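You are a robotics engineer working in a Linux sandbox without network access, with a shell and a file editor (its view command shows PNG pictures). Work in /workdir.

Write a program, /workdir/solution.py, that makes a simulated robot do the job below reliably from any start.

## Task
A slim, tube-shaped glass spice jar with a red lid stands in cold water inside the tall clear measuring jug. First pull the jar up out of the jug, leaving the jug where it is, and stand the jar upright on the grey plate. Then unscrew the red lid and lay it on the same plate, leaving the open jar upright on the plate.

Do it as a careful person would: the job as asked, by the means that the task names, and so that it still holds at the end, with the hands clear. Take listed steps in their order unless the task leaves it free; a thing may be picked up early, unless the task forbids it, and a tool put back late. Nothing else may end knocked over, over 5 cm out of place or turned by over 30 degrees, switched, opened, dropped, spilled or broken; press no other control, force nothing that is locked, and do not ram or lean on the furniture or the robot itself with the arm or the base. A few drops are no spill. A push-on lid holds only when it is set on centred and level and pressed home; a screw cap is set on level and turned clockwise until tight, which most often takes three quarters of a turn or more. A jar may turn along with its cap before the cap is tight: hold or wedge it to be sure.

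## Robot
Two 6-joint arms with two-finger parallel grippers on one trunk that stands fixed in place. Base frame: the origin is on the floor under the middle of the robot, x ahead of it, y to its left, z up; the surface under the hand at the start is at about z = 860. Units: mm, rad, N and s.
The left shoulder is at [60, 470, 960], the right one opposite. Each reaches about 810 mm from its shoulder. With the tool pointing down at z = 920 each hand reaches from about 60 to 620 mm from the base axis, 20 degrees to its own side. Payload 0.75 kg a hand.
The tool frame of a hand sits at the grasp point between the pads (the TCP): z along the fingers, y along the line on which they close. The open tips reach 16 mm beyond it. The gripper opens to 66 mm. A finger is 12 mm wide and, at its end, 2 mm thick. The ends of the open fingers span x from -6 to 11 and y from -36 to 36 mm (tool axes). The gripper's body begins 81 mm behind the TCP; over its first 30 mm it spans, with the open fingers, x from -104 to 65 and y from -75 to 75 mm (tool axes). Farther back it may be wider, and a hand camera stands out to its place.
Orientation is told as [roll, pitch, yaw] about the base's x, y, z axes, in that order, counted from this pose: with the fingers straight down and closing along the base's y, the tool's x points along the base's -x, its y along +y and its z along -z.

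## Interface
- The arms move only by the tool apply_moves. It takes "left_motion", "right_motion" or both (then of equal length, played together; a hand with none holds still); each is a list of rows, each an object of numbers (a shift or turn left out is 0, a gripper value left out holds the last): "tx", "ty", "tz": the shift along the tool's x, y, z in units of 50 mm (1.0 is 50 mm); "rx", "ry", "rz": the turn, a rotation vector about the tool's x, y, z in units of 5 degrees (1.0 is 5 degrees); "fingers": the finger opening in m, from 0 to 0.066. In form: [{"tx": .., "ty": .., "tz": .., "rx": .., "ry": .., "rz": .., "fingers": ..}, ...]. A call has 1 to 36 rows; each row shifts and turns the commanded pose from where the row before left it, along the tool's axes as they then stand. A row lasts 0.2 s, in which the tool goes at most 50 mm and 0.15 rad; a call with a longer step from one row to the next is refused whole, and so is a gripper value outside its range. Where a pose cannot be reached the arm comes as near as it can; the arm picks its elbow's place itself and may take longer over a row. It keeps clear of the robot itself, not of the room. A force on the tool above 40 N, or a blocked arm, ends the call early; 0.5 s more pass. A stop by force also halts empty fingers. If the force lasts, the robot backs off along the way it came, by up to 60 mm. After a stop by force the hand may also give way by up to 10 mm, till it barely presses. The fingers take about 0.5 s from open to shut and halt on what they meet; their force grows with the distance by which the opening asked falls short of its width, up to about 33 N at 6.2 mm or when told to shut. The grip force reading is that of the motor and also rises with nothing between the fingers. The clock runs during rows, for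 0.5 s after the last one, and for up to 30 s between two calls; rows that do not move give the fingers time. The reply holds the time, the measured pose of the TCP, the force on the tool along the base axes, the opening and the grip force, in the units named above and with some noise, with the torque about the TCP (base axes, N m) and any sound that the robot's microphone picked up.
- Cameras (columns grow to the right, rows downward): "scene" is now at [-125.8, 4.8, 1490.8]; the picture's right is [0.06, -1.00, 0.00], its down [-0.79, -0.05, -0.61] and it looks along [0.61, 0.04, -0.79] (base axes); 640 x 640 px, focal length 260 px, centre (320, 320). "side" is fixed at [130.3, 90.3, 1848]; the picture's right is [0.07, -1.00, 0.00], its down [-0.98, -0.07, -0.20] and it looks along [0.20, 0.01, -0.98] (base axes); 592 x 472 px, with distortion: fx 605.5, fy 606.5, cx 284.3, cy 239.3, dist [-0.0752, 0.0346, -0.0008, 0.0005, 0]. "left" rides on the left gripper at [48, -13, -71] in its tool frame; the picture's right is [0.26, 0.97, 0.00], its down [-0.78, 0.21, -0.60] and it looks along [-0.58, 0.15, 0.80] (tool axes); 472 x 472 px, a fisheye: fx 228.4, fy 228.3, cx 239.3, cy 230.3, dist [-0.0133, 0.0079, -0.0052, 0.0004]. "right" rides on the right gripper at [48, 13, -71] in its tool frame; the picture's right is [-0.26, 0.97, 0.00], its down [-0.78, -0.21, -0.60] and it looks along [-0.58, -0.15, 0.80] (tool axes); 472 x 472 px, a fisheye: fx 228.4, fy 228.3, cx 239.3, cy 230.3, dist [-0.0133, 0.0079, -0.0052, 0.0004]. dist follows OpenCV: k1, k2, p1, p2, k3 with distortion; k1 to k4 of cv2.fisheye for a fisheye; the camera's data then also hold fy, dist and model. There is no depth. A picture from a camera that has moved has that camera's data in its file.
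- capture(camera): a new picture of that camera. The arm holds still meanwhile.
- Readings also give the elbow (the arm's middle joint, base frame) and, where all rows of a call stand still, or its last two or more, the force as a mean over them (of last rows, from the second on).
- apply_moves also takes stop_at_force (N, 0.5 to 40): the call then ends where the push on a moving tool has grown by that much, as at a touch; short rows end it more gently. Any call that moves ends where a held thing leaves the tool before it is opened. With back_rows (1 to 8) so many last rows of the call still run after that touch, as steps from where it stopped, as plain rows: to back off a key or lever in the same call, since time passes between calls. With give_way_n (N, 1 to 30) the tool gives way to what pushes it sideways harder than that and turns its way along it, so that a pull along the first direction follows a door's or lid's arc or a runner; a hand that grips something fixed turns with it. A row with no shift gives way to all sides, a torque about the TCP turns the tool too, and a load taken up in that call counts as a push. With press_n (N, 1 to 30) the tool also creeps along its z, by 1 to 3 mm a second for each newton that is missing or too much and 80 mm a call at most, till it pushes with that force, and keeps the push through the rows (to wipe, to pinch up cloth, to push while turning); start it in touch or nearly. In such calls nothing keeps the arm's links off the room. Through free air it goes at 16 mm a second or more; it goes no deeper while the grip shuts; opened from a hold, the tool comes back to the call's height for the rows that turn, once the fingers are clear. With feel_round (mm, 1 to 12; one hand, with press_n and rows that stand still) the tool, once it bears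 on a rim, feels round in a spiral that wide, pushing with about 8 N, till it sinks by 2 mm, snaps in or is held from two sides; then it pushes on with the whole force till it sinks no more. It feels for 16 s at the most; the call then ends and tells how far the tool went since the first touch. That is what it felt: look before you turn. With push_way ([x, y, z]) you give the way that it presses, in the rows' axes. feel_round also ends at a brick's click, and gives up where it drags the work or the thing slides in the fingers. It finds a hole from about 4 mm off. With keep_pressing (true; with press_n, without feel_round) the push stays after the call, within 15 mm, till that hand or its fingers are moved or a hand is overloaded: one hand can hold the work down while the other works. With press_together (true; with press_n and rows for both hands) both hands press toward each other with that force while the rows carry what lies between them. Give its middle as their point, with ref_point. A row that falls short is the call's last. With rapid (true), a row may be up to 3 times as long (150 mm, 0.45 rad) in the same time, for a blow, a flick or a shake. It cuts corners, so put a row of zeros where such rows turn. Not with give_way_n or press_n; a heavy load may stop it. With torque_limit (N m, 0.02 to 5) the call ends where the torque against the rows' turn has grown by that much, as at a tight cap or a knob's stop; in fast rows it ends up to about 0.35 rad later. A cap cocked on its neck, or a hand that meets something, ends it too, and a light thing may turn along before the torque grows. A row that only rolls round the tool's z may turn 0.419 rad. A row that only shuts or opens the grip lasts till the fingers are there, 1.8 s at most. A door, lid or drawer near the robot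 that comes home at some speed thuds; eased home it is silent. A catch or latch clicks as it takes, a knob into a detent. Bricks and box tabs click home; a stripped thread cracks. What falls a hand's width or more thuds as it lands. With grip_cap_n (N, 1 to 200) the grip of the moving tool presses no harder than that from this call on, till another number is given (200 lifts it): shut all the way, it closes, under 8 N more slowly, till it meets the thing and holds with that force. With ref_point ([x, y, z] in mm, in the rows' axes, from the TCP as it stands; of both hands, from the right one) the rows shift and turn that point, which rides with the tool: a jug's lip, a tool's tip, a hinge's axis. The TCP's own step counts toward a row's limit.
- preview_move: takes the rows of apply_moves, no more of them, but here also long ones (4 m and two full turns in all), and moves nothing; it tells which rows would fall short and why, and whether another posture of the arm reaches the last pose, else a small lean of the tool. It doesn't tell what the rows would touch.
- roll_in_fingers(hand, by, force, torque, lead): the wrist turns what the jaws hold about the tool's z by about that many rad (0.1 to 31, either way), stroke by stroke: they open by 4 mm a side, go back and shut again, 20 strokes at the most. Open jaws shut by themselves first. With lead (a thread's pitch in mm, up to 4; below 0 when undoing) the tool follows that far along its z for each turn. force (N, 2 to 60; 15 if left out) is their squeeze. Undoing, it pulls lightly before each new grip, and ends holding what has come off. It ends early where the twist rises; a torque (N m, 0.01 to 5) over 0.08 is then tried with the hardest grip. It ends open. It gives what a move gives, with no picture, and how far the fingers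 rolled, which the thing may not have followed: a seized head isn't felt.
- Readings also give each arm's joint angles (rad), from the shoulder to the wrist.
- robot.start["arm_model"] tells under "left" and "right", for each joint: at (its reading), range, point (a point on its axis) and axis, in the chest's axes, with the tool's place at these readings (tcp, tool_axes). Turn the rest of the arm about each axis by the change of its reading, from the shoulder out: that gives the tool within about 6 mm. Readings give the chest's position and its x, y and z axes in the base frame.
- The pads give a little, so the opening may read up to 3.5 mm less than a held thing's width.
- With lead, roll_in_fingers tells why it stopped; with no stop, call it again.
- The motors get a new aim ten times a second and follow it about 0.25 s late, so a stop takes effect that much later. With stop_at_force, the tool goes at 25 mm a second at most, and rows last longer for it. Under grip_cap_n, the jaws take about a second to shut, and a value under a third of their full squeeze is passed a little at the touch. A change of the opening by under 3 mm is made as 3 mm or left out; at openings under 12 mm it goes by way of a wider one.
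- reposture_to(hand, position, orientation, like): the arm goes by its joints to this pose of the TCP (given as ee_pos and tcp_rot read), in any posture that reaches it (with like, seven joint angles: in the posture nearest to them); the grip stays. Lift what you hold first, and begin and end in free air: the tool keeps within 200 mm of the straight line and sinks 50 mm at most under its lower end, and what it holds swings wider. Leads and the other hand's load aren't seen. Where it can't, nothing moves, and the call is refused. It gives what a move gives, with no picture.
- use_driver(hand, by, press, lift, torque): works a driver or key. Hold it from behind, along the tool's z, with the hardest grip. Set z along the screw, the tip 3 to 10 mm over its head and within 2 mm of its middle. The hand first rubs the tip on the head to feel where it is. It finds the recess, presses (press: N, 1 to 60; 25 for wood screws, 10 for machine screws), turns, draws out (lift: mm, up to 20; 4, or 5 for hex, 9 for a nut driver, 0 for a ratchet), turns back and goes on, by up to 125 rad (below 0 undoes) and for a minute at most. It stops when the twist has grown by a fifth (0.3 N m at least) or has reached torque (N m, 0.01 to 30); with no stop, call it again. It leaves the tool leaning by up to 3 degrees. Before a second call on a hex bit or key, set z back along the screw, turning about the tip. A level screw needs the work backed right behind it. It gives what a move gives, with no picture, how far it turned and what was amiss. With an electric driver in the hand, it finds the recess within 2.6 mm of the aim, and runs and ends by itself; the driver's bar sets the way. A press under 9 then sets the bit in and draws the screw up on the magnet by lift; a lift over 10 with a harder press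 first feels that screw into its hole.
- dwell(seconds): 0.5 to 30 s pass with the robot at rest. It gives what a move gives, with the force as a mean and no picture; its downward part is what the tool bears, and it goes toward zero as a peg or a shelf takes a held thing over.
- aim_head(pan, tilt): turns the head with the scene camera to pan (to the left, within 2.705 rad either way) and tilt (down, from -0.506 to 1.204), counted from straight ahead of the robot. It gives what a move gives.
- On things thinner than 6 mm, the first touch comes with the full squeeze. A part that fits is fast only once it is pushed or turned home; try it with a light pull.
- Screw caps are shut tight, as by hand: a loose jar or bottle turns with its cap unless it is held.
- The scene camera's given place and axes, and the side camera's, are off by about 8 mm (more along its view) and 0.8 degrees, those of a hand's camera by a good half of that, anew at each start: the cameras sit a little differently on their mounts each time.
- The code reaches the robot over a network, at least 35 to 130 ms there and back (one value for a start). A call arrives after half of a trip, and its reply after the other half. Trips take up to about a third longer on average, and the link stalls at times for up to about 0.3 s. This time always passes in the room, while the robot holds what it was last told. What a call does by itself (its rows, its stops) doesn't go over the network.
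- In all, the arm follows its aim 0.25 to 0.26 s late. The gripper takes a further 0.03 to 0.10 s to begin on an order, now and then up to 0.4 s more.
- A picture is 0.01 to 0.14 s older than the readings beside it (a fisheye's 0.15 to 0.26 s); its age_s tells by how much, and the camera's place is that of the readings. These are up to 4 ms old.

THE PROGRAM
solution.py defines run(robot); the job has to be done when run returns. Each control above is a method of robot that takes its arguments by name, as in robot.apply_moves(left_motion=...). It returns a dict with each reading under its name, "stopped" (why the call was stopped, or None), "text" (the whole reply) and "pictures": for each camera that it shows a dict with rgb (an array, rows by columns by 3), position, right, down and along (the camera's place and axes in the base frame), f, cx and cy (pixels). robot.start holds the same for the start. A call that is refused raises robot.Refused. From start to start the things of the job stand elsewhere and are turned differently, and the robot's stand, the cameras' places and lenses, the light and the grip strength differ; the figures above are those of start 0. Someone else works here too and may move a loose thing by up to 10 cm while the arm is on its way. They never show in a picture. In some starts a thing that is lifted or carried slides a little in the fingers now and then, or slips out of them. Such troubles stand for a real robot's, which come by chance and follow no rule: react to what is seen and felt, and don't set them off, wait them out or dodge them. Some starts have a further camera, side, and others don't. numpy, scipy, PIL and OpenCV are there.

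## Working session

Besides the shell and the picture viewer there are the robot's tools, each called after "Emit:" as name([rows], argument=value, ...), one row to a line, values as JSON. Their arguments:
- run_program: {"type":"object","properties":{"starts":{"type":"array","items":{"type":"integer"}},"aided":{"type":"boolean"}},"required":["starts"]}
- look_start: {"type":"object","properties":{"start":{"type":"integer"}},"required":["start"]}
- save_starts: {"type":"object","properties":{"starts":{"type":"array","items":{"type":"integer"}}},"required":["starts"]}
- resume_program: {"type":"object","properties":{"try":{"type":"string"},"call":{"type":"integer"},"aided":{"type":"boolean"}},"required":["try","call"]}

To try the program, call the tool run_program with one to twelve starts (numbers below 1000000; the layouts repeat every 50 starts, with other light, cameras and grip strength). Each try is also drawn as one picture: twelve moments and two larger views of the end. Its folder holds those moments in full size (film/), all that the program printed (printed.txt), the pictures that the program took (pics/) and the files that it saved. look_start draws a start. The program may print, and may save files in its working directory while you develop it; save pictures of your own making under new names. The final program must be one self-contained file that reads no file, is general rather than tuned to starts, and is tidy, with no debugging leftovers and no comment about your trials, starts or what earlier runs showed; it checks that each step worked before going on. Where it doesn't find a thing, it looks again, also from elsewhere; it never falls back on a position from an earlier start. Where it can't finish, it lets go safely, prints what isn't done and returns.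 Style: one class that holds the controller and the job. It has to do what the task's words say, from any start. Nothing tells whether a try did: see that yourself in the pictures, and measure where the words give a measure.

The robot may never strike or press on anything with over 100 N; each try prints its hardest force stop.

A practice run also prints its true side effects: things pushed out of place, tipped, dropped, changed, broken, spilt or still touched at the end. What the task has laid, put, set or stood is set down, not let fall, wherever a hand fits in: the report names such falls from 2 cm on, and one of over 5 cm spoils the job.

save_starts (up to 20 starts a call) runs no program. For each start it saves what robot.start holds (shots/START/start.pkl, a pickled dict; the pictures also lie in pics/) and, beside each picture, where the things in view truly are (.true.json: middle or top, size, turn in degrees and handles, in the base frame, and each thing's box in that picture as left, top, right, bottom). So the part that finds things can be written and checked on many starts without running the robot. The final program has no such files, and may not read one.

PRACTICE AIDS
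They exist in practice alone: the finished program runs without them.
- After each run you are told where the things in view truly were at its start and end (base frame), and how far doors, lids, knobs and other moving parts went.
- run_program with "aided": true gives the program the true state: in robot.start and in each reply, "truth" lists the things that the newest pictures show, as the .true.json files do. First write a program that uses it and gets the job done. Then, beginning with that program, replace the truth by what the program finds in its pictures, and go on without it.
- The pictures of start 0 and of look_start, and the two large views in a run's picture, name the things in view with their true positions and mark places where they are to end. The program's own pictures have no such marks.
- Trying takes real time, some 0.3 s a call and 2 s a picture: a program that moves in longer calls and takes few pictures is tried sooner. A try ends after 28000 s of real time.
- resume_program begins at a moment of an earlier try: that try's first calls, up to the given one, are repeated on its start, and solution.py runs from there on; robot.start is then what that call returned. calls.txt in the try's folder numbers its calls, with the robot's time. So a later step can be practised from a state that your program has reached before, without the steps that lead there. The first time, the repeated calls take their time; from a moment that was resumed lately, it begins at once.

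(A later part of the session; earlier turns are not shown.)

```bash
cd /workdir && sed -n 1,520p src/job.py
```

```text
    def survey(self):
        """Views of the counter: from the fixed cameras, then from the free hands at several places."""
        for camera in self.fixed_cameras:
            yield self.look(camera)
        for x, y in ((340, 220), (340, 40), (430, 130)):
            for hand in HANDS:
                point = np.array([x, y * self.arm[hand].side, 1150.0])
                if not self.arm[hand].load and norm((point - self.pose(self.arm[hand].other)[0])[:2]) > 220:
                    self.withdraw(hand)
                    self.settle(hand, *self.from_above(hand, point), within=10, step=35.0)
                    view = self.look(hand)
                    self.withdraw(hand)
                    yield view

    def find_plate(self):
        for view in self.survey():
            plate = self.see_plate(view, WORK_AREA, WORK_RADIUS, least_share=0.45)
            if plate is not None:
                self.plate = plate
                return
        raise Unfinished("the plate is not found")

    def hover(self, hand, point):
        """A view of a point from above, with the hand clear of the jug and the jar."""
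        above = np.array([*point[:2], JUG_RIM_Z + 72 + 15 * self.failures]) - self.outward(hand, point) * 25
        self.settle(hand, *self.from_above(hand, self.drawn_in(hand, above, 470)), within=8, step=35.0)
        return self.look(hand)

    def find(self, spot, z):
        """Bring the nearest free hand over what spot finds at a height: that hand, the lid's top and its axis, or None."""
        for view in self.survey():
            guess = spot(view, WORK_AREA + UP * z, WORK_RADIUS)
            if guess:
                hand = self.worker if self.lid_off else self.nearest_hand(guess[0])
                seen = spot(self.hover(hand, guess[0]), guess[0], 150)
                if seen:
                    return hand, *seen
                self.withdraw(hand)

    # ---- Holding

    def gripping(self, hand):
        return 28 < self.opening(hand) < 46

    def grip(self, hand, top, axis, height=JAR_HEIGHT, widest=46.0):
        self.fingers(hand, 0)
        if not self.gripping(hand) or self.opening(hand) > widest:
            raise Unfinished(f"the {hand} hand has no clean grip")
        self.arm[hand].load_height = height
        self.note_load(hand, top, axis)

    def note_load(self, hand, top, axis):
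        position, axes = self.pose(hand)
        self.arm[hand].load = axes.T @ (top - position), axes.T @ axis

    def held(self, hand):
        position, axes = self.pose(hand)
        top, axis = self.arm[hand].load
        return position + axes @ top, axes @ axis

    def let_go(self, hand, width=66):
        self.arm[hand].load = None
        self.fingers(hand, width)

    def check_lid(self, hand):
        """Make sure that the lid is in the hand, and note where it has slid to."""
        if not self.gripping(hand):
            raise Unfinished(f"the {hand} hand has lost its load")
        top, axis = self.held(hand)
        seen = self.see_lid(self.look(hand), [(top - axis * slide, axis) for slide in (0, 12, 24)])
        if seen:
            self.note_load(hand, *seen)

    def check_jar(self, hand):
        """Note how the jar has slid and swivelled between the pads of a hand that holds it from the side."""
        view, (position, axes), (top, axis) = self.look(hand), self.pose(hand), self.arm[hand].load
        length = (top[0] - PAD_X) / axis[0]
        jars = []
        for pitch in np.arctan2(-axis[2], -axis[0]) + np.arange(-0.2, 0.5, 0.05):
            way = -axes @ [np.cos(pitch), 0, np.sin(pitch)]
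            for depth in top[2] - axis[2] * length + np.array([-4, 0, 4]):
                jars += [(position + axes @ [PAD_X, 0, depth] + way * (length - slide), way) for slide in range(-8, 30, 2)]
        scores = red_edge(view, np.array([outline(view, *jar, LID + SPICE) for jar in jars]), 4 * COMPASS)
        if scores.max() > 0.08:
            self.note_load(hand, *jars[scores.argmax()])

    def carrying(self, hand, foot, heading=None):
        """The pose that has the load's foot at a place, as upright as the arm's reach and the camera's housing allow."""
        top, axis = self.arm[hand].load
        heading = self.outward(hand, foot) if heading is None else heading
        upright = leaning(heading, 0) @ leaning(np.cross([0, 1, 0], axis), 0, axis).T
        tool_point = top - axis * self.arm[hand].load_height
        clearance = (upright @ (CAMERA_CORNER - tool_point))[2]
        if self.sideways(hand) and clearance < 16:
            upright = turn(np.cross(UP, heading) * min((16 - clearance) / 100, 0.25)) @ upright
        return self.reaching(hand, foot, upright, tool_point)

    def foot(self, hand):
        top, axis = self.held(hand)
        return top - axis * self.arm[hand].load_height

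    def carry(self, hand, foot, within=8.0):
        """Carry the load to a place, staying at its height for as long as the arm is not stretched."""
        near = self.drawn_in(hand, np.array([*foot[:2], max(self.foot(hand)[2], foot[2])]), 470)
        self.settle(hand, *self.carrying(hand, foot), within, via=[self.carrying(hand, near)])

    def lift(self, hand, way=UP):
        """Raise the load straight up until its foot is above the jug's rim."""
        foot, axes = self.foot(hand), self.pose(hand)[1]
        tool_point = axes.T @ (foot - self.pose(hand)[0])
        places = foot + np.outer((0.15, 0.45, 0.75, 1), way * (CARRY_Z - foot[2]))
        path = [self.reaching(hand, place, axes, tool_point) for place in places]
        self.settle(hand, *path[-1], within=10, step=15.0, via=path[:-1])

    def close_in(self, hand, top, axes, pose_at, stages):
        """Lower the open fingers round the lid, aiming anew from a picture at each stage. Gives its top and axis."""
        across = pose_at(top)[1][:, 1]
        way = unit(axes[0] - across * (axes[0] @ across))
        for height, within, width in stages:
            for _ in range(3):
                self.settle(hand, *pose_at(top + way * height), within, 20.0 if height > 60 else 10.0)
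                if abs(self.opening(hand) - width) > 3:
                    self.fingers(hand, width)
                expected, seen = top, self.see_lid(self.look(hand), [(top, axis) for axis in axes])
                if seen is None:
                    raise Unfinished("the lid is not where it was")
                top = seen[0]
                if norm(top - expected) < max(7, height / 5):
                    break
        return seen

    def pick_up(self, hand, top, depth, height=JAR_HEIGHT):
        """Take the jar, or the loose lid, from above with the pads at a depth under its top, and lift it."""
        farthest = self.plate + self.outward(hand, self.plate) * 35 + UP * 75
        lean = np.arccos(min(-self.from_above(hand, farthest)[1][2, 2], 1.0))
        top, _ = self.close_in(hand, top, [UP], lambda point: self.from_above(hand, point, lean), ((68, 5, 60), (22, 2, 60)))
        self.ease_to(hand, *self.from_above(hand, top - UP * depth, lean))
        self.grip(hand, top, UP, height)
        self.lift(hand)
        self.check_lid(hand)

    def look_into_jug(self, hand, top):
        """The lid's top, and how far it lies off the jug's middle."""
        self.settle(hand, *self.from_above(hand, top + UP * 68, JUG_LEAN), within=5)
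        view = self.look(hand)
        seen = self.spot_lid(view, top, 150)
        water = seen and self.see_water(view, seen[0])
        if water is None:
            raise Unfinished("the jar is not seen in the jug")
        top = seen[0]
        if self.plumb is None:
            self.plumb = unit(top - water) if norm((top - water)[:2]) < 10 else UP
        self.jug = water + self.plumb * (WATER_DEPTH - JAR_HEIGHT)
        return top, (top - water - self.plumb * WATER_DEPTH) * [1, 1, 0]

    def pull_out(self, hand, top):
        """Take the jar by its lid, with the fingers narrow and leaning away from the jug's wall, and lift it out."""
        def pose_at(point):
            return self.reaching(hand, point - offset / 7, leaning(heading, lean, self.plumb))

        top, offset = self.look_into_jug(hand, top)
        heading = self.outward(hand, top)
        if norm(offset) < 6:
            lean, axes, stages = JUG_LEAN, [self.plumb], ((26, 3, 53), (20, 2, 48), (10, 2, 43))
        else:
            roll = np.arctan2(np.cross(heading, offset)[2], heading @ offset)
            heading, lean = turn(UP * np.clip(roll, -2.5, 2.5)) @ heading, min(norm(offset) / 70, 0.4)
            if pose_at(top)[1][:, 2] @ heading < 0:
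                heading, lean = -heading, 0.0
            axes = [unit(self.plumb + offset * tilt) for tilt in (0, 0.012, 0.018)]
            stages = (68, 5, 46), (32, 2, 46), (23, 1.5, 46)
        top, axis = self.close_in(hand, top, axes, pose_at, stages)
        self.ease_to(hand, *pose_at(top + self.plumb * (2.5 + 5 * lean)))
        self.grip(hand, top, axis, widest=40.5)
        self.lift(hand, unit(self.plumb - offset / 200))
        self.move(hand, [self.carrying(hand, self.foot(hand))])
        self.check_lid(hand)

    def grip_body(self, hand, top, axis, pose_at):
        """Come at the jar across its axis, aiming anew from a picture at two distances, and grip it."""
        for back, within, spread in ((85, 5, 50.0), (45, 2, 10.0)):
            self.settle(hand, *pose_at(top, axis, back), within, 15.0)
            seen = self.see_jar(self.look(hand), top, axis, spread)
            if seen is None:
                raise Unfinished(f"the {hand} hand does not see the jar")
            top, axis = seen
        self.ease_to(hand, *pose_at(top, axis, 0))
        self.grip(hand, top, axis)

    def pick_up_fallen(self, hand, top, axis):
        """Take the lying jar from above, near its shoulder, with the hand leaning away from the jug, and lift it."""
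        def pose_at(top, axis, back):
            point, outward = top - axis * 38, self.outward(hand, top)
            roll = np.arctan2(np.cross(outward, axis)[2], outward @ axis)
            to_jug = (self.jug - point) * [1, 1, 0]
            shaft = unit(UP - unit(to_jug) * np.clip((210 - norm(to_jug)) / 150, 0, 0.25))
            return self.reaching(hand, point + UP * (back + 3), leaning(turn(UP * np.clip(roll, -2.95, 2.95)) @ outward, 0, shaft))

        self.move(hand, [pose_at(top, axis, 170)])
        self.grip_body(hand, top, axis, pose_at)
        self.lift(hand)

    def turn_upright(self, hand):
        """Swing a hand that has picked up the lying jar from pointing down to pointing sideways."""
        heading = self.outward(hand, self.plate)
        self.move(hand, [self.turning_pose(hand, self.plate)])
        self.swing(hand, self.arm[hand].shoulder + heading * 370 + UP * 100, leaning(heading, 1.3))
        self.check_jar(hand)

    def share(self, giver, height, pitch):
        """Hold the jar before the chest, and let the other hand grip its body from the side."""
        def pose_at(top, axis, back):
            point = top - axis * (JAR_HEIGHT - height)
            axes = leaning(self.outward(hand, point), np.pi / 2 - pitch, axis)
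            return point - axes @ [PAD_X, 0, back], axes

        hand = self.arm[giver].other
        foot = np.array([200, 60 * self.arm[giver].side, 957.0])
        heading = -self.outward(hand, foot)
        self.move(giver, [self.carrying(giver, foot + UP * 80 - heading * 110, heading)])
        self.move(hand, [self.turning_pose(hand, foot)], 35.0)
        self.swing(hand, *pose_at(foot + UP * JAR_HEIGHT, UP, 115))
        self.settle(giver, *self.carrying(giver, foot, heading), within=5)
        self.check_lid(giver)
        self.grip_body(hand, *self.held(giver), pose_at)

    def set_down(self, hand, spot, width=66):
        """Lower the load in small steps until it is held up from below, and let go."""
        position, axes = self.carrying(hand, spot)
        heights = [np.inf, np.inf]
        for asked in np.arange(33, -37, -3.0):
            self.move(hand, [(position + UP * asked, axes)], 3.5)
            heights.append(self.pose(hand)[0][2] - position[2])
            if heights[-1] - asked > (4 if heights[-3] - heights[-1] < 1.2 else 13):
                self.move(hand, [(position + UP * (heights[-1] - 1), axes)], 3.5)
                return self.let_go(hand, width)
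        raise Unfinished("nothing is felt under the load")

    def follow_plate(self, view):
        plate = self.see_plate(view, self.plate)
        if plate is None:
            raise Unfinished("the plate is not where it was")
        self.plate = plate

    def find_plate_anew(self, hand):
        """After a failed try, draw the load back out of the cameras' way and search for the plate."""
        if self.failures:
            self.carry(hand, self.drawn_in(hand, np.array([*self.foot(hand)[:2], CARRY_Z]), 330))
            self.find_plate()

    def lookout(self, hand):
        """The place for the load's foot from which the hand's camera sees the plate past the load."""
        for back in range(130, -20, -10):
            foot = self.plate - self.outward(hand, self.plate) * back + UP * (183 - self.arm[hand].load_height)
            position, axes = self.carrying(hand, foot)
            way = axes.T @ (self.plate - position) - CAMERA_PLACE
            if way[0] > -0.22 * way[2]:
                break
        return foot

    def place_from_above(self, hand, choose_spot):
        """Set the load down on the plate, at the spot that choose_spot picks from a view of it."""
        self.carry(hand, self.lookout(hand))
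        spot = None
        for _ in range(4):
            view = self.look(hand)
            self.follow_plate(view)
            aimed_at, spot = spot, choose_spot(view)
            self.settle(hand, *self.carrying(hand, spot + UP * 38), within=2.5, step=15.0)
            if aimed_at is not None and norm(spot - aimed_at) < 20:
                return self.set_down(hand, spot)
        raise Unfinished("the plate does not keep still")

    def place_from_side(self, hand):
        """Stand the jar on the middle of the plate, steered by a fixed camera that sees both."""
        for camera, place in self.fixed_cameras.items():
            sight = place - self.plate
            self.carry(hand, self.plate + sight / sight[2] * (JAR_HEIGHT + 45) - UP * JAR_HEIGHT)
            self.check_jar(hand)
            view, top = self.look(camera), self.held(hand)[0]
            plate, lids = self.see_plate(view, self.plate), self.red_blobs(view, top, 75)
            if plate is not None and lids:
                break
        else:
            raise Unfinished("no camera sees both the jar and the plate")
        for _ in range(3):
            self.plate, spot = plate, plate + top - lids[0]
            self.settle(hand, *self.carrying(hand, spot + UP * 38), within=3, step=15.0)
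            plate = self.see_plate(self.look(camera), plate)
            if plate is None or norm(plate - self.plate) < 12:
                return self.set_down(hand, spot)
        raise Unfinished("the plate does not keep still")

    def inspect(self, height):
        """Look at the plate from above: the view, and the top of the lid that is expected at a height over it."""
        view = self.hover(self.worker, self.plate)
        self.follow_plate(view)
        seen = self.spot_lid(view, self.plate + UP * height, 48)
        if seen is None:
            raise Unfinished("the lid is not seen over the plate's floor")
        return view, seen[0]

    # ---- The job

    def reaches_plate_upright(self, hand):
        if self.sideways(hand) or self.distance(hand, self.plate) > 680:
            return False
        return (self.carrying(hand, self.plate)[1] @ self.arm[hand].load[1])[2] > np.cos(0.06)

    def fetch_jar(self):
        """Take the jar out of the jug, or from wherever it has slipped to. Gives the hand that has it."""
        self.find_plate()
        found = self.find(self.spot_lid, JUG_FLOOR_Z + JAR_HEIGHT)
        if not found and self.jug is not None:
            found = self.find(self.spot_fallen, LYING_Z)
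        if not found:
            raise Unfinished("the jar is not found")
        hand, top, axis = found
        if axis[2] < 0.5:
            self.pick_up_fallen(hand, top, axis)
        elif self.jug is not None and norm((top - self.jug)[:2]) > 110:
            self.pick_up(hand, top, depth=-3)
        else:
            self.pull_out(hand, top)
        return hand

    def stand_jar(self):
        """Pull the jar out of the jug and stand it on the plate, by way of the other hand if the plate is too far."""
        hand = next((hand for hand in HANDS if self.arm[hand].load), None) or self.fetch_jar()
        if self.held(hand)[1][2] < 0.5:
            self.turn_upright(hand)
        self.find_plate_anew(hand)
        if self.reaches_plate_upright(hand):
            self.place_from_above(hand, lambda view: self.plate - self.outward(hand, self.plate) * 10)
        else:
            if not self.sideways(hand):
                self.share(hand, height=53, pitch=0.27)
                self.let_go(hand)
                self.withdraw(hand)
                hand = self.arm[hand].other
            self.place_from_side(hand)
        self.withdraw(hand)
        self.worker = self.nearest_hand(self.plate)
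        self.holder = self.arm[self.worker].other
        self.jar_on_plate()

    def jar_on_plate(self):
        """The top of the jar that stands on the plate. Where it is not seen so, it has to be stood there again."""
        self.stood = False
        top = self.inspect(JAR_HEIGHT)[1]
        self.stood = True
        return top

    def seated_top(self):
        """Where the worker finds the lid's top on the jar in the holder's hand."""
        return self.held(self.holder)[0] + self.seat.offset

    def hold_jar(self):
        """Get the jar into the holder's hand, and note the pose in which the worker can take it back."""
        worker, holder = self.worker, self.holder
        if not self.arm[worker].load:
            self.pick_up(worker, self.jar_on_plate(), BODY_DEPTH)
        self.share(worker, height=30, pitch=0.03)
        (top, axis), axes = self.held(worker), self.pose(worker)[1]
        self.seat = SimpleNamespace(offset=top - self.held(holder)[0], axis=axis, axes=axes)
        self.let_go(worker, 60)
        top, _ = self.close_in(worker, top, [axis], lambda point: pads_at(point, axes), [(10, 2, 56)])
        self.seat.offset = top - self.held(holder)[0]

    def turn_lid(self):
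        """Grip the lid with the wrist wound up, and turn it back in one long stroke."""
        hand, top, axis = self.worker, self.seated_top(), self.seat.axis
        square = leaning(self.outward(hand, top), 0, axis)
        wound = square @ turn([0, 0, STROKE / 2])
        self.move(hand, [(top + axis * 35, axes) for axes in (self.pose(hand)[1], square, wound)])
        top, _ = self.close_in(hand, top, [axis], lambda point: (point, wound), [(20, 2, 56), (3, 2, 56)])
        self.grip(hand, top, axis, LID_HEIGHT)
        position, axes = self.pose(hand)
        rise = axis * THREAD_PITCH * STROKE / (2 * np.pi)
        self.move(hand, [(position + rise * share, axes @ turn([0, 0, -STROKE * share])) for share in (0.25, 0.5, 0.75, 1)])

    def lid_lifts(self):
        """Pull lightly at the lid, and go back if it does not part from the jar."""
        position, axes = self.pose(self.worker)
        gap = self.held(self.worker)[0] - self.seated_top()
        self.move(self.worker, [(position + self.seat.axis * 16, axes)], 3.0)
        if (self.held(self.worker)[0] - self.seated_top() - gap) @ self.seat.axis > 8:
            return True
        self.move(self.worker, [(position, axes)], 5.0)
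        return False

    def unscrew(self):
        if not self.stood:
            self.stand_jar()
        hand = self.worker
        if not self.arm[self.holder].load:
            self.hold_jar()
        for _ in range(4):
            if not self.arm[hand].load:
                self.turn_lid()
            if self.lid_lifts():
                self.lid_off = True
                return
            self.let_go(hand, 56)
        raise Unfinished("the lid does not come off")

    def lay_lid(self):
        hand = self.worker
        if not self.arm[hand].load:
            found = self.find(self.spot_lid, PLATE_FLOOR_Z + LID_HEIGHT)
            if not found:
                raise Unfinished("the lid is not found")
            self.pick_up(hand, found[1], -3, LID_HEIGHT)
        elif norm(self.held(hand)[0] - self.seated_top()) < 50:
            position, axes = self.pose(hand)
            position = position + self.seat.axis * 28
            self.move(hand, [(position, axes), (position, leaning(self.outward(hand, position), 0))], 10.0)
            self.check_lid(hand)
        self.find_plate_anew(hand)
        self.place_from_above(hand, lambda view: self.plate - self.outward(hand, self.plate) * 32)
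        self.rise(hand)
        self.lid_offset = (self.inspect(LID_HEIGHT)[1] - self.plate) * [1, 1, 0]

    def take_back(self):
        """The worker takes the jar out of the holder's hand, gripping it below its shoulder."""
        worker, holder, axis, axes = self.worker, self.holder, self.seat.axis, self.seat.axes
        if not self.arm[worker].load:
            top = self.seated_top()
            self.fingers(worker, 66)
            self.settle(worker, *pads_at(top + axis * 25, axes), via=[pads_at(top + axis * 70, axes)])
            self.settle(worker, *pads_at(top - axis * BODY_DEPTH, axes), step=10.0)
            self.grip(worker, top, axis)
        self.let_go(holder)
        self.back_off(holder)
        self.lift(worker)
        self.withdraw(holder)

    def beside_lid(self, view):
        seen = self.spot_lid(view, self.plate + UP * LID_HEIGHT, 60)
        if seen:
            self.lid_offset = (seen[0] - self.plate) * [1, 1, 0]
        return self.plate + self.lid_offset + 57 * unit(5 * self.outward(self.worker, self.plate) - self.lid_offset)

    def stand_open_jar(self):
        if self.arm[self.holder].load:
            self.take_back()
        if self.arm[self.worker].load:
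            self.find_plate_anew(self.worker)
            self.place_from_above(self.worker, self.beside_lid)
            self.rise(self.worker)
        view, _ = self.inspect(LID_HEIGHT)
        if not self.sees_mouth(view, self.beside_lid(view) + UP * JAR_HEIGHT):
            raise Unfinished("the open jar is not seen standing on the plate")
        self.withdraw(self.worker)

    def clear_hands(self):
        """Find out what each hand still holds, and take the empty ones out of the way."""
        self.call("dwell", seconds=1.0)
        for hand in sorted(HANDS, key=self.sideways):
            if self.arm[hand].load and not self.gripping(hand):
                self.arm[hand].load = None
            if not self.arm[hand].load:
                if self.state[hand + "_gripper_force"] > 2:
                    self.fingers(hand, np.clip(self.opening(hand) + 8, 46, 66))
                self.withdraw(hand)
                self.fingers(hand, 66)

    def put_down(self):
        """Set down whatever is still held: back into the jug, or else on the plate."""
        if self.seat and self.arm[self.holder].load and not self.lid_off:
            self.let_go(self.worker)
        for hand in sorted(HANDS, key=self.sideways):
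            if self.arm[hand].load:
                if self.seat and hand == self.holder:
                    self.take_back()
                    hand = self.worker
                spot = self.plate + self.outward(hand, self.plate) * (-32 if self.arm[hand].load_height == LID_HEIGHT else 25)
                if not self.sideways(hand):
                    spot = spot if self.worker else self.jug
                    self.lift(hand)
                    self.carry(hand, np.array([*spot[:2], CARRY_Z]))
                self.carry(hand, spot + UP * 38, within=3)
                self.set_down(hand, spot, 53)
                self.withdraw(hand)

    def attempt(self, step, tries):
        for failures in range(tries):
            self.failures = failures
            try:
                step()
                return True
            except (Unfinished, self.robot.Refused) as trouble:
                print(f"Trouble in {step.__name__}: {trouble}")
                if step != self.clear_hands:
                    self.attempt(self.clear_hands, 2)
        return False

    def run(self):
        steps = {"pull the jar out and stand it on the plate": self.stand_jar,
                 "unscrew the lid": self.unscrew,
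                 "lay the lid on the plate": self.lay_lid,
                 "leave the open jar upright on the plate": self.stand_open_jar}
        for hand in HANDS:
            self.make_view(hand, self.robot.start["pictures"][hand])
        self.attempt(self.clear_hands, 2)
        for done, step in enumerate(steps.values()):
            if not self.attempt(step, 6):
                print("Not done: " + "; ".join(list(steps)[done:]) + ".")
                if not self.attempt(self.put_down, 2):
                    print("A hand may still hold something: it found no safe place to let go.")
                return
        print("Done: the open jar and its lid are on the plate.")
```

```bash
cd /workdir && cat src/devbase.py src/exp13.py src/full.py; cat tools/brief.sh; ls runs | tail -20; ls runs/033_start726 runs/033_start726/film; cut -c1-220 runs/033_start726/log.txt | tail -60
```

```text
np.set_printoptions(suppress=True,precision=1,linewidth=220)
import pickle,traceback
LOG=open('log.txt','w')
def log(*a): print(*a,file=LOG,flush=True)
def deg(v): return np.degrees(v[:2])
class Dev(JarJob):
    known=('stopped','text','time','pictures','truth','stops so far')
    def __init__(self,robot,resume=None):
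        self.rec=[]; self.T={}; self.tag=''; self.n=0; self.marks={}; self.npic=0
        if resume:
            self.__dict__.update(pickle.loads(pickle.load(open('/workdir/runs/'+resume[0]+'/marks.pkl','rb'))[resume[1]])); self.robot=robot
        else: super().__init__(robot)
        self.take(robot.start)
    def mark(self,name):
        self.state={k:x for k,x in self.state.items() if k not in('pictures','text','truth')}
        self.marks[name]=pickle.dumps({k:v for k,v in vars(self).items() if k not in('robot','marks','rec')}); pickle.dump(self.marks,open('marks.pkl','wb')); log('== MARK',name,'call',self.n,'t',self.state['time']); self.tag=name
    def take(self,r):
        for t in r.get('truth') or []:
            old=self.T.get(t['name'])
            if old and t['name'] in('measuring jug','side plate') and np.linalg.norm(np.subtract(old['centre'],t['centre']))>1.5: log('   MOVED',t['name'],old['centre'],t['centre'],t['yaw'])
            self.T[t['name']]=t
    def call(self,control,**a):
        r=super().call(control,**a); self.take(r); self.n+=1
        if r.get('stopped'): log('   STOP',self.n,r['stopped'])
        for k,x in r.items():
            if k not in self.known and not k.startswith(('left_','right_','chest','head','stopped')) and 'joints allow' not in k and x is not None: log('   KEY',k,x)
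        if control=='roll_in_fingers':
            for h in HANDS: self.show('roll',h)
        return r
    def play(self,hand,rows,**k):
        super().play(hand,rows,**k)
        if getattr(self,'goal',None) is not None: self.errs.append(self.pose(hand)[0]-self.goal)
    def settle(self,hand,position,*a,**k):
        self.goal=position; self.errs=[]
        try: super().settle(hand,position,*a,**k)
        finally: self.goal=None
        log('   settle',hand[0],position,*self.errs,'lead',self.arm[hand].lead)
    def look(self,camera):
        r=self.robot.capture(camera=camera); self.take(r); v=self.make_view(camera,r['pictures'][camera]); self.n+=1
        self.rec.append(dict(camera=camera,state={k:x for k,x in self.state.items() if k not in('pictures','text','truth')},tag=self.tag,T=dict(self.T),arm=pickle.dumps({h:vars(a) for h,a in self.arm.items()})))
        pickle.dump(self.rec,open('log.pkl','wb')); log(f'  look #{len(self.rec)-1}',camera,self.tr())
        return v
    def tr(self):
        return ' | '.join(f"{n[-3:]} {np.array(self.T[n]['centre'],int)} t{self.T[n]['tilt']} y{self.T[n]['yaw']:.0f}" for n in('lid','saffron jar') if n in self.T)
    def show(self,tag,h):
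        p,R=self.pose(h)
        log('  ',tag,h,self.state['time'],p,'z',R[:,2]*57.3,'F',self.state[h+'_contact_force'],'T',self.state[h+'_ft_torque'],'op',self.opening(h),self.state[h+'_gripper_force'],self.tr())
    def fit_red(self,view,top,axis,*a,**k):
        r=super().fit_red(view,top,axis,*a,**k); log('     red',view.camera,top,deg(axis),'->',r[0],deg(r[1]),f'{r[2]:.2f}'); return r
    def fit_plate(self,view,c):
        r=super().fit_plate(view,c); self.pf.append(r); return r
    def set_down(self,hand,spot,*a):
        self.sd=[]; z=self.carrying(hand,spot)[0][2]
        try: super().set_down(hand,spot,*a)
        finally:
            log('   down',hand,' '.join(f'{c-z:.0f}/{p-z:.1f}/{f:.0f}' for c,p,f in self.sd[-8:-1] )); self.sd=None
    def move(self,hand,path,*a):
        super().move(hand,path,*a)
        if getattr(self,'sd',None) is not None: self.sd.append((path[-1][0][2],self.pose(hand)[0][2],self.state[hand+'_contact_force'][2]))
    def see_plate(self,view,*a,**k):
        self.pf=[]; r=super().see_plate(view,*a,**k); 
        log('     plate',view.camera,r,[round(float(f[1]),2) for f in self.pf],'true',self.T.get('side plate',{}).get('centre')); return r
    def see_water(self,view,top):
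        r=super().see_water(view,top); log('     water',None if r is None else r-top); return r
    def ease_to(self,hand,position,*a,**k):
        self.goal=position; self.errs=[]
        try: super().ease_to(hand,position,*a,**k)
        finally: self.goal=None
        log('   ease',hand[0],position,*self.errs,'lead',self.arm[hand].lead)
    def rise(self,hand):
        self.show('rise',hand); super().rise(hand)
    def grip(self,hand,*a,**k):
        try: super().grip(hand,*a,**k)
        finally: self.show('grip',hand)
    def let_go(self,hand,*a):
        self.show('before',hand); super().let_go(hand,*a); self.show('let go',hand)
    def calibrate(self,v):
        super().calibrate(v); log('cal',v.camera,self.arm[v.camera].calibrated,self.arm[v.camera].camera_place)
    def attempt(self,step,tries):
        def f():
            if step.__name__!='clear_hands': self.mark(step.__name__+('_again' if step.__name__ in self.marks else ''))
            try: step()
            except Exception as e:
                log('UNFINISHED',step.__name__,repr(e),' < '.join(fr.name for fr in traceback.extract_tb(e.__traceback__)[::-1])); raise
        f.__name__=step.__name__
        return super().attempt(step if step.__name__=='clear_hands' else f,tries)
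def stages(robot,names,resume=None):
    j=Dev(robot,resume); go=not resume
    for n in names:
        go=go or n==resume[1]
        try:
            if go: j.mark(n); getattr(j,n)()
        except Exception as e: log('UNFINISHED',repr(e),traceback.format_exc()[-600:]); print('UNFINISHED',n,repr(e)); return j
    j.mark('end'); return j
def topple(j,rng):
    h=j.worker; top=j.jar_on_plate(); a=rng.uniform(-np.pi,np.pi); d=np.array([np.cos(a),np.sin(a),0]); kind=rng.integers(3)
    log('TOPPLE',kind,np.degrees(a))
    if kind==0:
        j.fingers(h,0); j.settle(h,*j.from_above(h,top-d*40+UP*40),within=5); j.move(h,[j.from_above(h,top-d*40),j.from_above(h,top+d*30)],10.); j.rise(h); j.fingers(h,66)
    else:
        j.pick_up(h,top,-3)
        p,R=j.carrying(h,j.plate-d*rng.uniform(0,30)+UP*(25 if kind==1 else 50)); foot=p+R@(j.arm[h].load[0]-j.arm[h].load[1]*JAR_HEIGHT)
        Q=turn(np.cross(UP,d)*0.5)
        j.settle(h,*j.reaching(h,foot,Q@R,R.T@(foot-p)),within=8); j.let_go(h); j.rise(h)
    j.call('dwell',seconds=2.); j.look('scene'); log('MADE',j.tr(),j.T['side plate']['centre'])
def run(robot):
    j=Dev(robot)
    for hand in HANDS: j.make_view(hand,robot.start["pictures"][hand])
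    j.clear_hands()
    rng=np.random.default_rng(int(abs(robot.start['right_ee_pos'][0]*100+robot.start['left_ee_pos'][1]*1000)))
    j.attempt(j.stand_jar,4); j.mark('topple')
    try: topple(j,rng)
    except Unfinished as e: log('TOPPLE FAIL',e); j.clear_hands()
    j.mark('fallen'); print(all(j.attempt(s,6) for s in (j.unscrew,j.lay_lid,j.stand_open_jar)))
    j.mark('end')
def run(robot):
    j=Dev(robot); j.run(); j.mark('end')
for d in runs/$1_start*; do echo "== $d $(tail -1 $d/log.txt | cut -c1-60) | $(tail -1 $d/printed.txt | cut -c1-100)"; grep -h "UNFIN\|STOP\|KEY\|MOVED" $d/log.txt | cut -c1-${2:-200}; done
032_start25
032_start28
032_start3
032_start31
032_start36
032_start39
032_start4
032_start8
033_start1033
033_start1100
033_start1217
033_start1323
033_start1421
033_start1501
033_start1638
033_start522
033_start631
033_start726
033_start809
033_start929
runs/033_start726:
calls.txt
film
film.png
log.pkl
log.txt
marks.pkl
pics
printed.txt
solution.py

runs/033_start726/film:
00_0s.png
01_28s.png
02_74s.png
03_96s.png
04_138s.png
05_194s.png
06_265s.png
07_360s.png
08_401s.png
09_448s.png
10_490s.png
11_548s.png
   settle l [ 341.8   37.3 1151.5] [-0.8  0.  -0. ] lead [-0.9  1.7 -1. ]
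  look #74 left lid [210 -24 835] t57 y145 | jar [  7693 -25063 -59967] t49 y36
   settle r [ 341.8  -37.3 1151.5] [ 1.7  0.1 -1.8] lead [-4.4 -3.6 -3.1]
  look #75 right lid [210 -24 835] t57 y145 | jar [  7693 -25063 -59967] t49 y36
     red right [509.8  25.6 895.1] [-57.2  -2.8] -> [505.8  20.4 901.7] [-57.2  -2.8] 0.35
     red right [ 571.2 -251.6  881.4] [-57.3  -0.1] -> [ 570.1 -250.7  881.7] [-57.3  -0.1] 0.40
   settle l [ 432.4  127.8 1151.4] [ 1.8  2.2 -1.4] lead [-2.6 -0.6  0.4]
  look #76 left lid [210 -24 835] t57 y145 | jar [  7693 -25063 -59967] t49 y36
     red left [ 514.9 -205.9  855.8] [-55.8   0.6] -> [ 510.8 -200.3  851.1] [-54.1   1. ] 0.74
   settle r [ 432.4 -127.8 1151.4] [-0.8 -0.5 -0.8] lead [-3.6 -3.1 -2.3]
  look #77 right lid [210 -24 835] t57 y145 | jar [  7693 -25063 -59967] t49 y36
UNFINISHED unscrew Unfinished('the jar is not found') fetch_jar < stand_jar < unscrew < f
== MARK unscrew_again call 290 t 447.8
  look #78 scene lid [210 -24 835] t57 y145 | jar [  7693 -25063 -59967] t49 y36
     plate scene [372.6  57.5 866. ] [0.88, 0.0, 0.0, 0.0] true [380.0, 48.0, 870.0]
  look #79 scene lid [210 -24 835] t57 y145 | jar [  7693 -25063 -59967] t49 y36
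  look #80 side lid [210 -24 835] t57 y145 | jar [  7693 -25063 -59967] t49 y36
   settle l [ 342.7  217.6 1150. ] [-1.6 -0.6  0.6] lead [-1.   0.  -0.2]
  look #81 left lid [210 -24 835] t57 y145 | jar [  7693 -25063 -59967] t49 y36
     red left [476.1 -96.9 970.7] [0. 0.] -> [ 477.1 -101.8  974.4] [ 10.5 -12.6] 0.41
     red left [592.8 104.6 964. ] [0. 0.] -> [585.2 109.2 964.3] [-15.6   9.2] 0.33
     red left [658.7 -88.3 976.8] [0. 0.] -> [655.8 -81.7 980.3] [-5.3  9.1] 0.57
   settle r [ 342.7 -217.6 1150. ] [-0.7  0.3  3. ] lead [-2.9 -3.4 -5.3]
  look #82 right lid [210 -24 835] t57 y145 | jar [  7693 -25063 -59967] t49 y36
     red right [ 692.5 -183.7  960.3] [0. 0.] -> [ 700.3 -197.7  958.9] [31.3  7. ] 0.76
   settle l [ 341.8   37.3 1151.5] [ 0.  -0.4 -1.6] lead [-1.1  0.4  1.4]
  look #83 left lid [210 -24 835] t57 y145 | jar [  7693 -25063 -59967] t49 y36
   settle r [ 341.8  -37.3 1151.5] [ 0.6  0.4 -2.9] lead [-3.5 -3.8 -2.4]
  look #84 right lid [210 -24 835] t57 y145 | jar [  7693 -25063 -59967] t49 y36
   settle l [ 432.4  127.8 1151.4] [1.  1.2 1.5] lead [-2.  -0.8 -0.1]
  look #85 left lid [210 -24 835] t57 y145 | jar [  7693 -25063 -59967] t49 y36
     red left [483.8 -79.3 964.4] [0. 0.] -> [482.4 -76.4 969.2] [ 20.5 -20. ] 0.21
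   settle r [ 432.4 -127.8 1151.4] [-1.1 -0.5 -0. ] lead [-2.3 -3.2 -2.4]
  look #86 right lid [210 -24 835] t57 y145 | jar [  7693 -25063 -59967] t49 y36
  look #87 scene lid [210 -24 835] t57 y145 | jar [  7693 -25063 -59967] t49 y36
     red scene [ 752.9 -136.9  759.7] [-34.1  45.5] -> [ 749.7 -136.1  762.6] [-34.2  45.7] 0.40
     red scene [ 553.1 -149.2  960.1] [-52.5  21.2] -> [ 549.6 -144.6  961.8] [-52.1  21.6] 0.53
  look #88 side lid [210 -24 835] t57 y145 | jar [  7693 -25063 -59967] t49 y36
   settle l [ 342.7  217.6 1150. ] [-0.6 -2.3  2.2] lead [-1.4  1.5 -2.3]
  look #89 left lid [210 -24 835] t57 y145 | jar [  7693 -25063 -59967] t49 y36
     red left [ 498.9 -157.7  881.9] [-53.3  17.3] -> [ 493.8 -153.6  881.5] [-52.7  17.3] 0.85
   settle r [ 442.6 -191.  1153. ] [ 1.4 -0.8  1.8] lead [-3.8 -2.4 -4.2]
  look #90 right lid [210 -24 835] t57 y145 | jar [  7693 -25063 -59967] t49 y36
   settle r [ 342.7 -217.6 1150. ] [-0.2  0.3 -0.7] lead [-3.6 -2.7 -3.5]
  look #91 right lid [210 -24 835] t57 y145 | jar [  7693 -25063 -59967] t49 y36
     red right [472.9 -46.7 964.9] [-2.9 57.2] -> [466.6 -51.3 981.7] [-2.9 57.2] 0.42
     red right [ 622.6 -174.5  923.1] [-56.6   7.7] -> [ 622.1 -173.1  921.6] [-56.6   7.7] 0.32
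   settle l [ 341.8   37.3 1151.5] [ 0.7  0.6 -1.6] lead [-2.2  0.8 -0.6]
  look #92 left lid [210 -24 835] t57 y145 | jar [  7693 -25063 -59967] t49 y36
   settle r [ 341.8  -37.3 1151.5] [ 1.   0.9 -0.8] lead [-4.6 -3.6 -2.6]
  look #93 right lid [210 -24 835] t57 y145 | jar [  7693 -25063 -59967] t49 y36
   settle l [ 432.4  127.8 1151.4] [ 0.3  0.9 -0.4] lead [-2.4 -0.1 -0.2]
  look #94 left lid [210 -24 835] t57 y145 | jar [  7693 -25063 -59967] t49 y36
     red left [ 776.6 -254.8  858.3] [-36.8 -43.9] -> [ 785.3 -259.2  855.9] [-36.8 -43.9] 0.92
   settle r [ 514.6 -337.8 1153. ] [-1.8 -1.6  1. ] lead [-2.8 -2.  -3.6]
  look #95 right lid [210 -24 835] t57 y145 | jar [  7693 -25063 -59967] t49 y36
   settle r [ 432.4 -127.8 1151.4] [-0.6  1.6  0.1] lead [-2.2 -3.5 -3.7]
  look #96 right lid [210 -24 835] t57 y145 | jar [  7693 -25063 -59967] t49 y36
UNFINISHED unscrew Unfinished('the jar is not found') fetch_jar < stand_jar < unscrew < f
== MARK end call 354 t 548.3
```

```bash
cd /workdir && grep -n "MARK\|UNFIN\|STOP\|grip \|KEY" runs/033_start726/log.txt | cut -c1-250 | head -40; awk '/MARK fallen/{f=1} f' runs/033_start726/log.txt | grep -v "^     red" | cut -c1-230 | sed -n 1,70p
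```

```text
4:== MARK stand_jar call 6 t 9.6
31:   grip left 29.1 [393.9 242.7 968.2] z [  6.2   0.  -57. ] F [1.7, -0.9, 8.3] T [-0.05, 0.24, -0.01] op 37.8 32.9 lid [390 243 958] t0 y-90 | jar [390 243 914] t0 y-90
53:== MARK topple call 51 t 67.3
64:== MARK fallen call 60 t 83.8
65:== MARK unscrew call 60 t 83.8
69:UNFINISHED unscrew Unfinished("the lid is not seen over the plate's floor") inspect < jar_on_plate < hold_jar < unscrew < f
71:== MARK unscrew_again call 68 t 96.0
111:   grip right 156.7 [369.6 -29.5 900. ] z [ -0.1  -0.4 -57.3] F [-7.8, -12.8, -0.1] T [0.36, -0.15, 0.01] op 41.3 32.9 lid [370 -55 900] t82 y-147 | jar [368 -11 894] t82 y-147
114:   STOP 109 stopped (right hand): the held thing left the tool; the commanded pose is now the measured one
115:   KEY heard thud
116:UNFINISHED unscrew Unfinished('stopped (right hand): the held thing left the tool; the commanded pose is now the measured one') swing < turn_upright < stand_jar < unscrew < f
117:   KEY heard crash, thud
119:== MARK unscrew_again call 116 t 182.1
165:UNFINISHED unscrew Unfinished('the jar is not found') fetch_jar < stand_jar < unscrew < f
166:== MARK unscrew_again call 174 t 270.8
210:UNFINISHED unscrew Unfinished('the jar is not found') fetch_jar < stand_jar < unscrew < f
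211:== MARK unscrew_again call 232 t 359.5
255:UNFINISHED unscrew Unfinished('the jar is not found') fetch_jar < stand_jar < unscrew < f
256:== MARK unscrew_again call 290 t 447.8
302:UNFINISHED unscrew Unfinished('the jar is not found') fetch_jar < stand_jar < unscrew < f
303:== MARK end call 354 t 548.3
== MARK fallen call 60 t 83.8
== MARK unscrew call 60 t 83.8
   settle l [ 347.7   94.1 1077. ] [-0.7 -2.7  0.8] lead [ 0.2  2.  -4.4]
  look #13 left lid [371 -55 900] t82 y-147 | jar [369 -11 894] t82 y-147
     plate left [381.1  50.8 863.7] [0.81, 0.0, 0.01, 0.0] true [378.0, 46.0, 870.0]
UNFINISHED unscrew Unfinished("the lid is not seen over the plate's floor") inspect < jar_on_plate < hold_jar < unscrew < f
   rise left 88.5 [ 347.1   91.3 1075.9] z [  0.    0.  -57.3] F [-2.5, 3.1, 0.3] T [-0.24, -0.11, -0.04] op 65.5 0.0 lid [371 -55 900] t82 y-147 | jar [369 -11 894] t82 y-147
== MARK unscrew_again call 68 t 96.0
  look #14 scene lid [371 -55 900] t82 y-147 | jar [369 -11 894] t82 y-147
     plate scene [369.9  54.8 866. ] [0.74, 0.0, 0.0, 0.0] true [378.0, 46.0, 870.0]
  look #15 scene lid [371 -55 900] t82 y-147 | jar [369 -11 894] t82 y-147
  look #16 side lid [371 -55 900] t82 y-147 | jar [369 -11 894] t82 y-147
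   settle l [ 342.7  217.6 1150. ] [-1.3  3.4  1.3] lead [ 1.4 -1.4 -5.7]
  look #17 left lid [371 -55 900] t82 y-147 | jar [369 -11 894] t82 y-147
   settle r [ 342.7 -217.6 1150. ] [-1.7  0.8  4.5] lead [ 1.7 -0.8 -4.5]
  look #18 right lid [371 -55 900] t82 y-147 | jar [369 -11 894] t82 y-147
   settle l [ 341.8   37.3 1151.5] [-0.7 -1.7 -2.3] lead [ 2.1  0.3 -3.3]
  look #19 left lid [371 -55 900] t82 y-147 | jar [369 -11 894] t82 y-147
   settle r [ 341.8  -37.3 1151.5] [-0.4 -0.  -1.9] lead [ 2.1 -0.8 -2.6]
  look #20 right lid [371 -55 900] t82 y-147 | jar [369 -11 894] t82 y-147
   settle l [ 432.4  127.8 1151.4] [1.5 1.3 2.3] lead [ 0.7 -1.  -5.6]
  look #21 left lid [371 -55 900] t82 y-147 | jar [369 -11 894] t82 y-147
   settle r [ 432.4 -127.8 1151.4] [ 0.2  0.6 -2.5] lead [ 1.9 -1.3 -0.1]
  look #22 right lid [371 -55 900] t82 y-147 | jar [369 -11 894] t82 y-147
  look #23 scene lid [371 -55 900] t82 y-147 | jar [369 -11 894] t82 y-147
   settle r [ 344.8  -91.5 1092.2] [-0.7 -0.6  0.4] lead [ 2.6 -0.7 -0.4]
  look #24 right lid [371 -55 900] t82 y-147 | jar [369 -11 894] t82 y-147
   settle r [372.9 -26.3 979.8] [ 1.   1.2 -0.2] lead [ 1.6 -1.9 -0.2]
  look #25 right lid [371 -55 900] t82 y-147 | jar [369 -11 894] t82 y-147
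   settle r [371.  -29.6 946.4] [ 0.6 -0.8  1.1] lead [ 1.  -1.1 -1.4]
  look #26 right lid [371 -55 900] t82 y-147 | jar [369 -11 894] t82 y-147
   ease r [369.5 -28.6 901.9] [ 2.5 -2.4 -0.8] [ 0.4 -1.  -1.7] lead [-1.5  1.2 -1.4]
   grip right 156.7 [369.6 -29.5 900. ] z [ -0.1  -0.4 -57.3] F [-7.8, -12.8, -0.1] T [0.36, -0.15, 0.01] op 41.3 32.9 lid [370 -55 900] t82 y-147 | jar [368 -11 894] t82 y-147
   settle r [ 369.   -30.5 1033.8] [-3.1  2.2 -3. ] lead [ 1.6 -1.   1.7]
   MOVED side plate [378.0, 46.0, 870.0] [380.0, 48.0, 870.0] -17.0
   STOP 109 stopped (right hand): the held thing left the tool; the commanded pose is now the measured one
   KEY heard thud
UNFINISHED unscrew Unfinished('stopped (right hand): the held thing left the tool; the commanded pose is now the measured one') swing < turn_upright < stand_jar < unscrew < f
   KEY heard crash, thud
   rise right 174.6 [ 249.4 -149.  1040. ] z [ 21.2  35.7 -39.5] F [-0.9, -2.6, -4.1] T [0.34, -0.1, 0.0] op 45.8 0.0 lid [210 -24 835] t57 y145 | jar [  7693 -25063 -59967] t49 y36
== MARK unscrew_again call 116 t 182.1
  look #27 scene lid [210 -24 835] t57 y145 | jar [  7693 -25063 -59967] t49 y36
     plate scene [372.6  57.5 866. ] [0.87, 0.0, 0.0, 0.0] true [380.0, 48.0, 870.0]
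  look #28 scene lid [210 -24 835] t57 y145 | jar [  7693 -25063 -59967] t49 y36
  look #29 side lid [210 -24 835] t57 y145 | jar [  7693 -25063 -59967] t49 y36
   settle l [ 342.7  217.6 1150. ] [ 1.9 -1.8 -3.2] lead [-1.3  0.8 -2.4]
  look #30 left lid [210 -24 835] t57 y145 | jar [  7693 -25063 -59967] t49 y36
   settle r [ 342.7 -217.6 1150. ] [1.1 2.9 4.7] lead [-1.1 -2.9 -4.7]
  look #31 right lid [210 -24 835] t57 y145 | jar [  7693 -25063 -59967] t49 y36
   settle l [ 341.8   37.3 1151.5] [-0.9 -0.5 -0.4] lead [-0.4  1.2 -2. ]
  look #32 left lid [210 -24 835] t57 y145 | jar [  7693 -25063 -59967] t49 y36
   settle r [ 341.8  -37.3 1151.5] [-0.8  1.  -2.4] lead [-0.3 -3.9 -2.3]
  look #33 right lid [210 -24 835] t57 y145 | jar [  7693 -25063 -59967] t49 y36
   settle l [ 432.4  127.8 1151.4] [-1.1  0.6 -1. ] lead [ 0.8  0.6 -1. ]
  look #34 left lid [210 -24 835] t57 y145 | jar [  7693 -25063 -59967] t49 y36
   settle r [ 432.4 -127.8 1151.4] [ 1.2 -1.1  0.4] lead [-1.5 -2.7 -2.7]
  look #35 right lid [210 -24 835] t57 y145 | jar [  7693 -25063 -59967] t49 y36
  look #36 scene lid [210 -24 835] t57 y145 | jar [  7693 -25063 -59967] t49 y36
  look #37 side lid [210 -24 835] t57 y145 | jar [  7693 -25063 -59967] t49 y36
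   settle l [ 342.7  217.6 1150. ] [0.7 0.3 1. ] lead [ 0.1  0.3 -2. ]
  look #38 left lid [210 -24 835] t57 y145 | jar [  7693 -25063 -59967] t49 y36
   settle r [ 342.7 -217.6 1150. ] [-1.   1.5  2.7] lead [-0.5 -4.2 -5.4]
  look #39 right lid [210 -24 835] t57 y145 | jar [  7693 -25063 -59967] t49 y36
   settle l [ 341.8   37.3 1151.5] [-0.2 -2.  -2. ] lead [0.2 2.3 0. ]
  look #40 left lid [210 -24 835] t57 y145 | jar [  7693 -25063 -59967] t49 y36
   settle r [ 341.8  -37.3 1151.5] [ 1.2 -0.9 -3.1] lead [-1.7 -3.3 -2.2]
  look #41 right lid [210 -24 835] t57 y145 | jar [  7693 -25063 -59967] t49 y36
   settle l [ 432.4  127.8 1151.4] [ 0.9  0.9 -0.2] lead [-0.6  1.3  0.2]
  look #42 left lid [210 -24 835] t57 y145 | jar [  7693 -25063 -59967] t49 y36
   settle r [ 432.4 -127.8 1151.4] [ 1.3 -0.4  2.1] lead [-3.  -2.9 -4.3]
```

View /workdir/runs/033_start726/film.png

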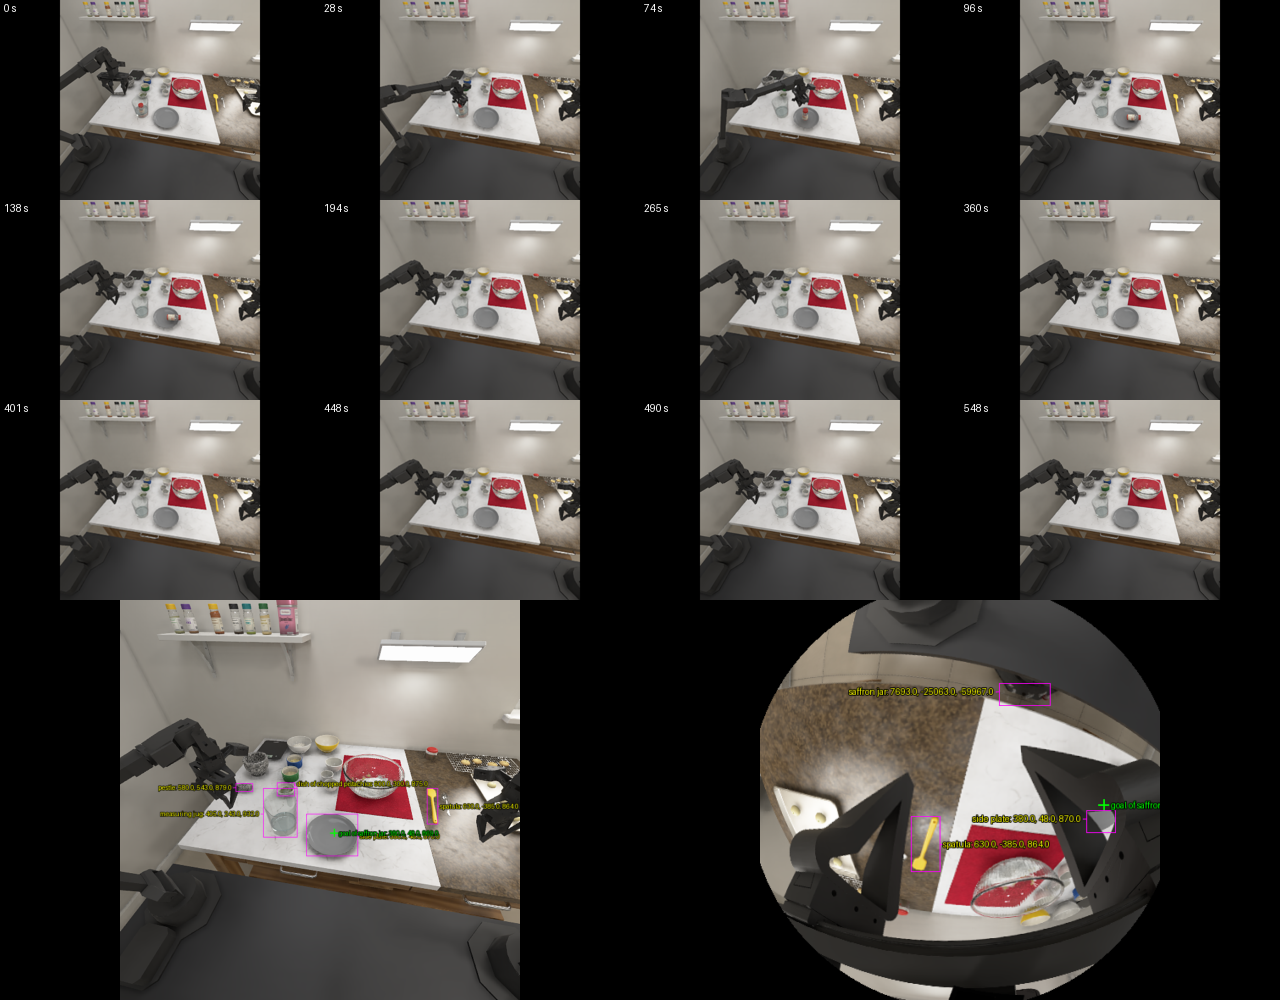

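```bash
cd /workdir && sed -n 100,116p runs/033_start726/calls.txt | cut -c1-330; cat runs/033_start726/printed.txt | cut -c1-200; grep -h "STOP" runs/0[23]*/log.txt | cut -c1-160 | sed 's/STOP [0-9]*//' | sort | uniq -c | sort -rn | head -30
```

```text
100 149.9 s apply_moves
101 150.0 s capture
102 152.4 s apply_moves
103 152.5 s capture
104 154.7 s apply_moves
105 155.5 s apply_moves
106 156.7 s apply_moves
107 161.3 s apply_moves
108 166.3 s apply_moves
109 168.7 s reposture_to
110 170.3 s dwell
111 171.2 s apply_moves
112 172.2 s apply_moves
113 174.6 s apply_moves
114 178.1 s apply_moves
115 180.1 s apply_moves
116 182.1 s apply_moves
Trouble in unscrew: the lid is not seen over the plate's floor
Trouble in unscrew: stopped (right hand): the held thing left the tool; the commanded pose is now the measured one
Trouble in unscrew: the jar is not found
Trouble in unscrew: the jar is not found
Trouble in unscrew: the jar is not found
Trouble in unscrew: the jar is not found
False
      3     stopped in row 9 (right hand): the held thing left the tool; the commanded pose is now the measured one
      1     stopped in row 8 (right hand): the held thing left the tool; the commanded pose is now the measured one
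      1     stopped in row 8 (left hand): the held thing left the tool; the commanded pose is now the measured one
      1     stopped in row 7 (right hand): the held thing left the tool; the commanded pose is now the measured one
      1     stopped in row 7 (right hand): the force on the tool passed its limit at 40 N (the readings are from after the stop) (hand on the other arm); the com
      1     stopped in row 7 (left hand): the held thing left the tool; the commanded pose is now the measured one
      1     stopped in row 6 (left hand): the held thing left the tool; the commanded pose is now the measured one
      1     stopped in row 5 (right hand): the held thing left the tool; the commanded pose is now the measured one
      1     stopped in row 13 (left hand): the held thing left the tool; the commanded pose is now the measured one
      1     stopped in row 11 (right hand): the held thing left the tool; the commanded pose is now the measured one
      1     stopped in row 11 (left hand): the held thing left the tool; the commanded pose is now the measured one
      1     stopped in row 10 (right hand): the held thing left the tool; the commanded pose is now the measured one
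      1     stopped in row 10 (left hand): the held thing left the tool; the commanded pose is now the measured one
      1     stopped (right hand): the held thing left the tool; the commanded pose is now the measured one
```

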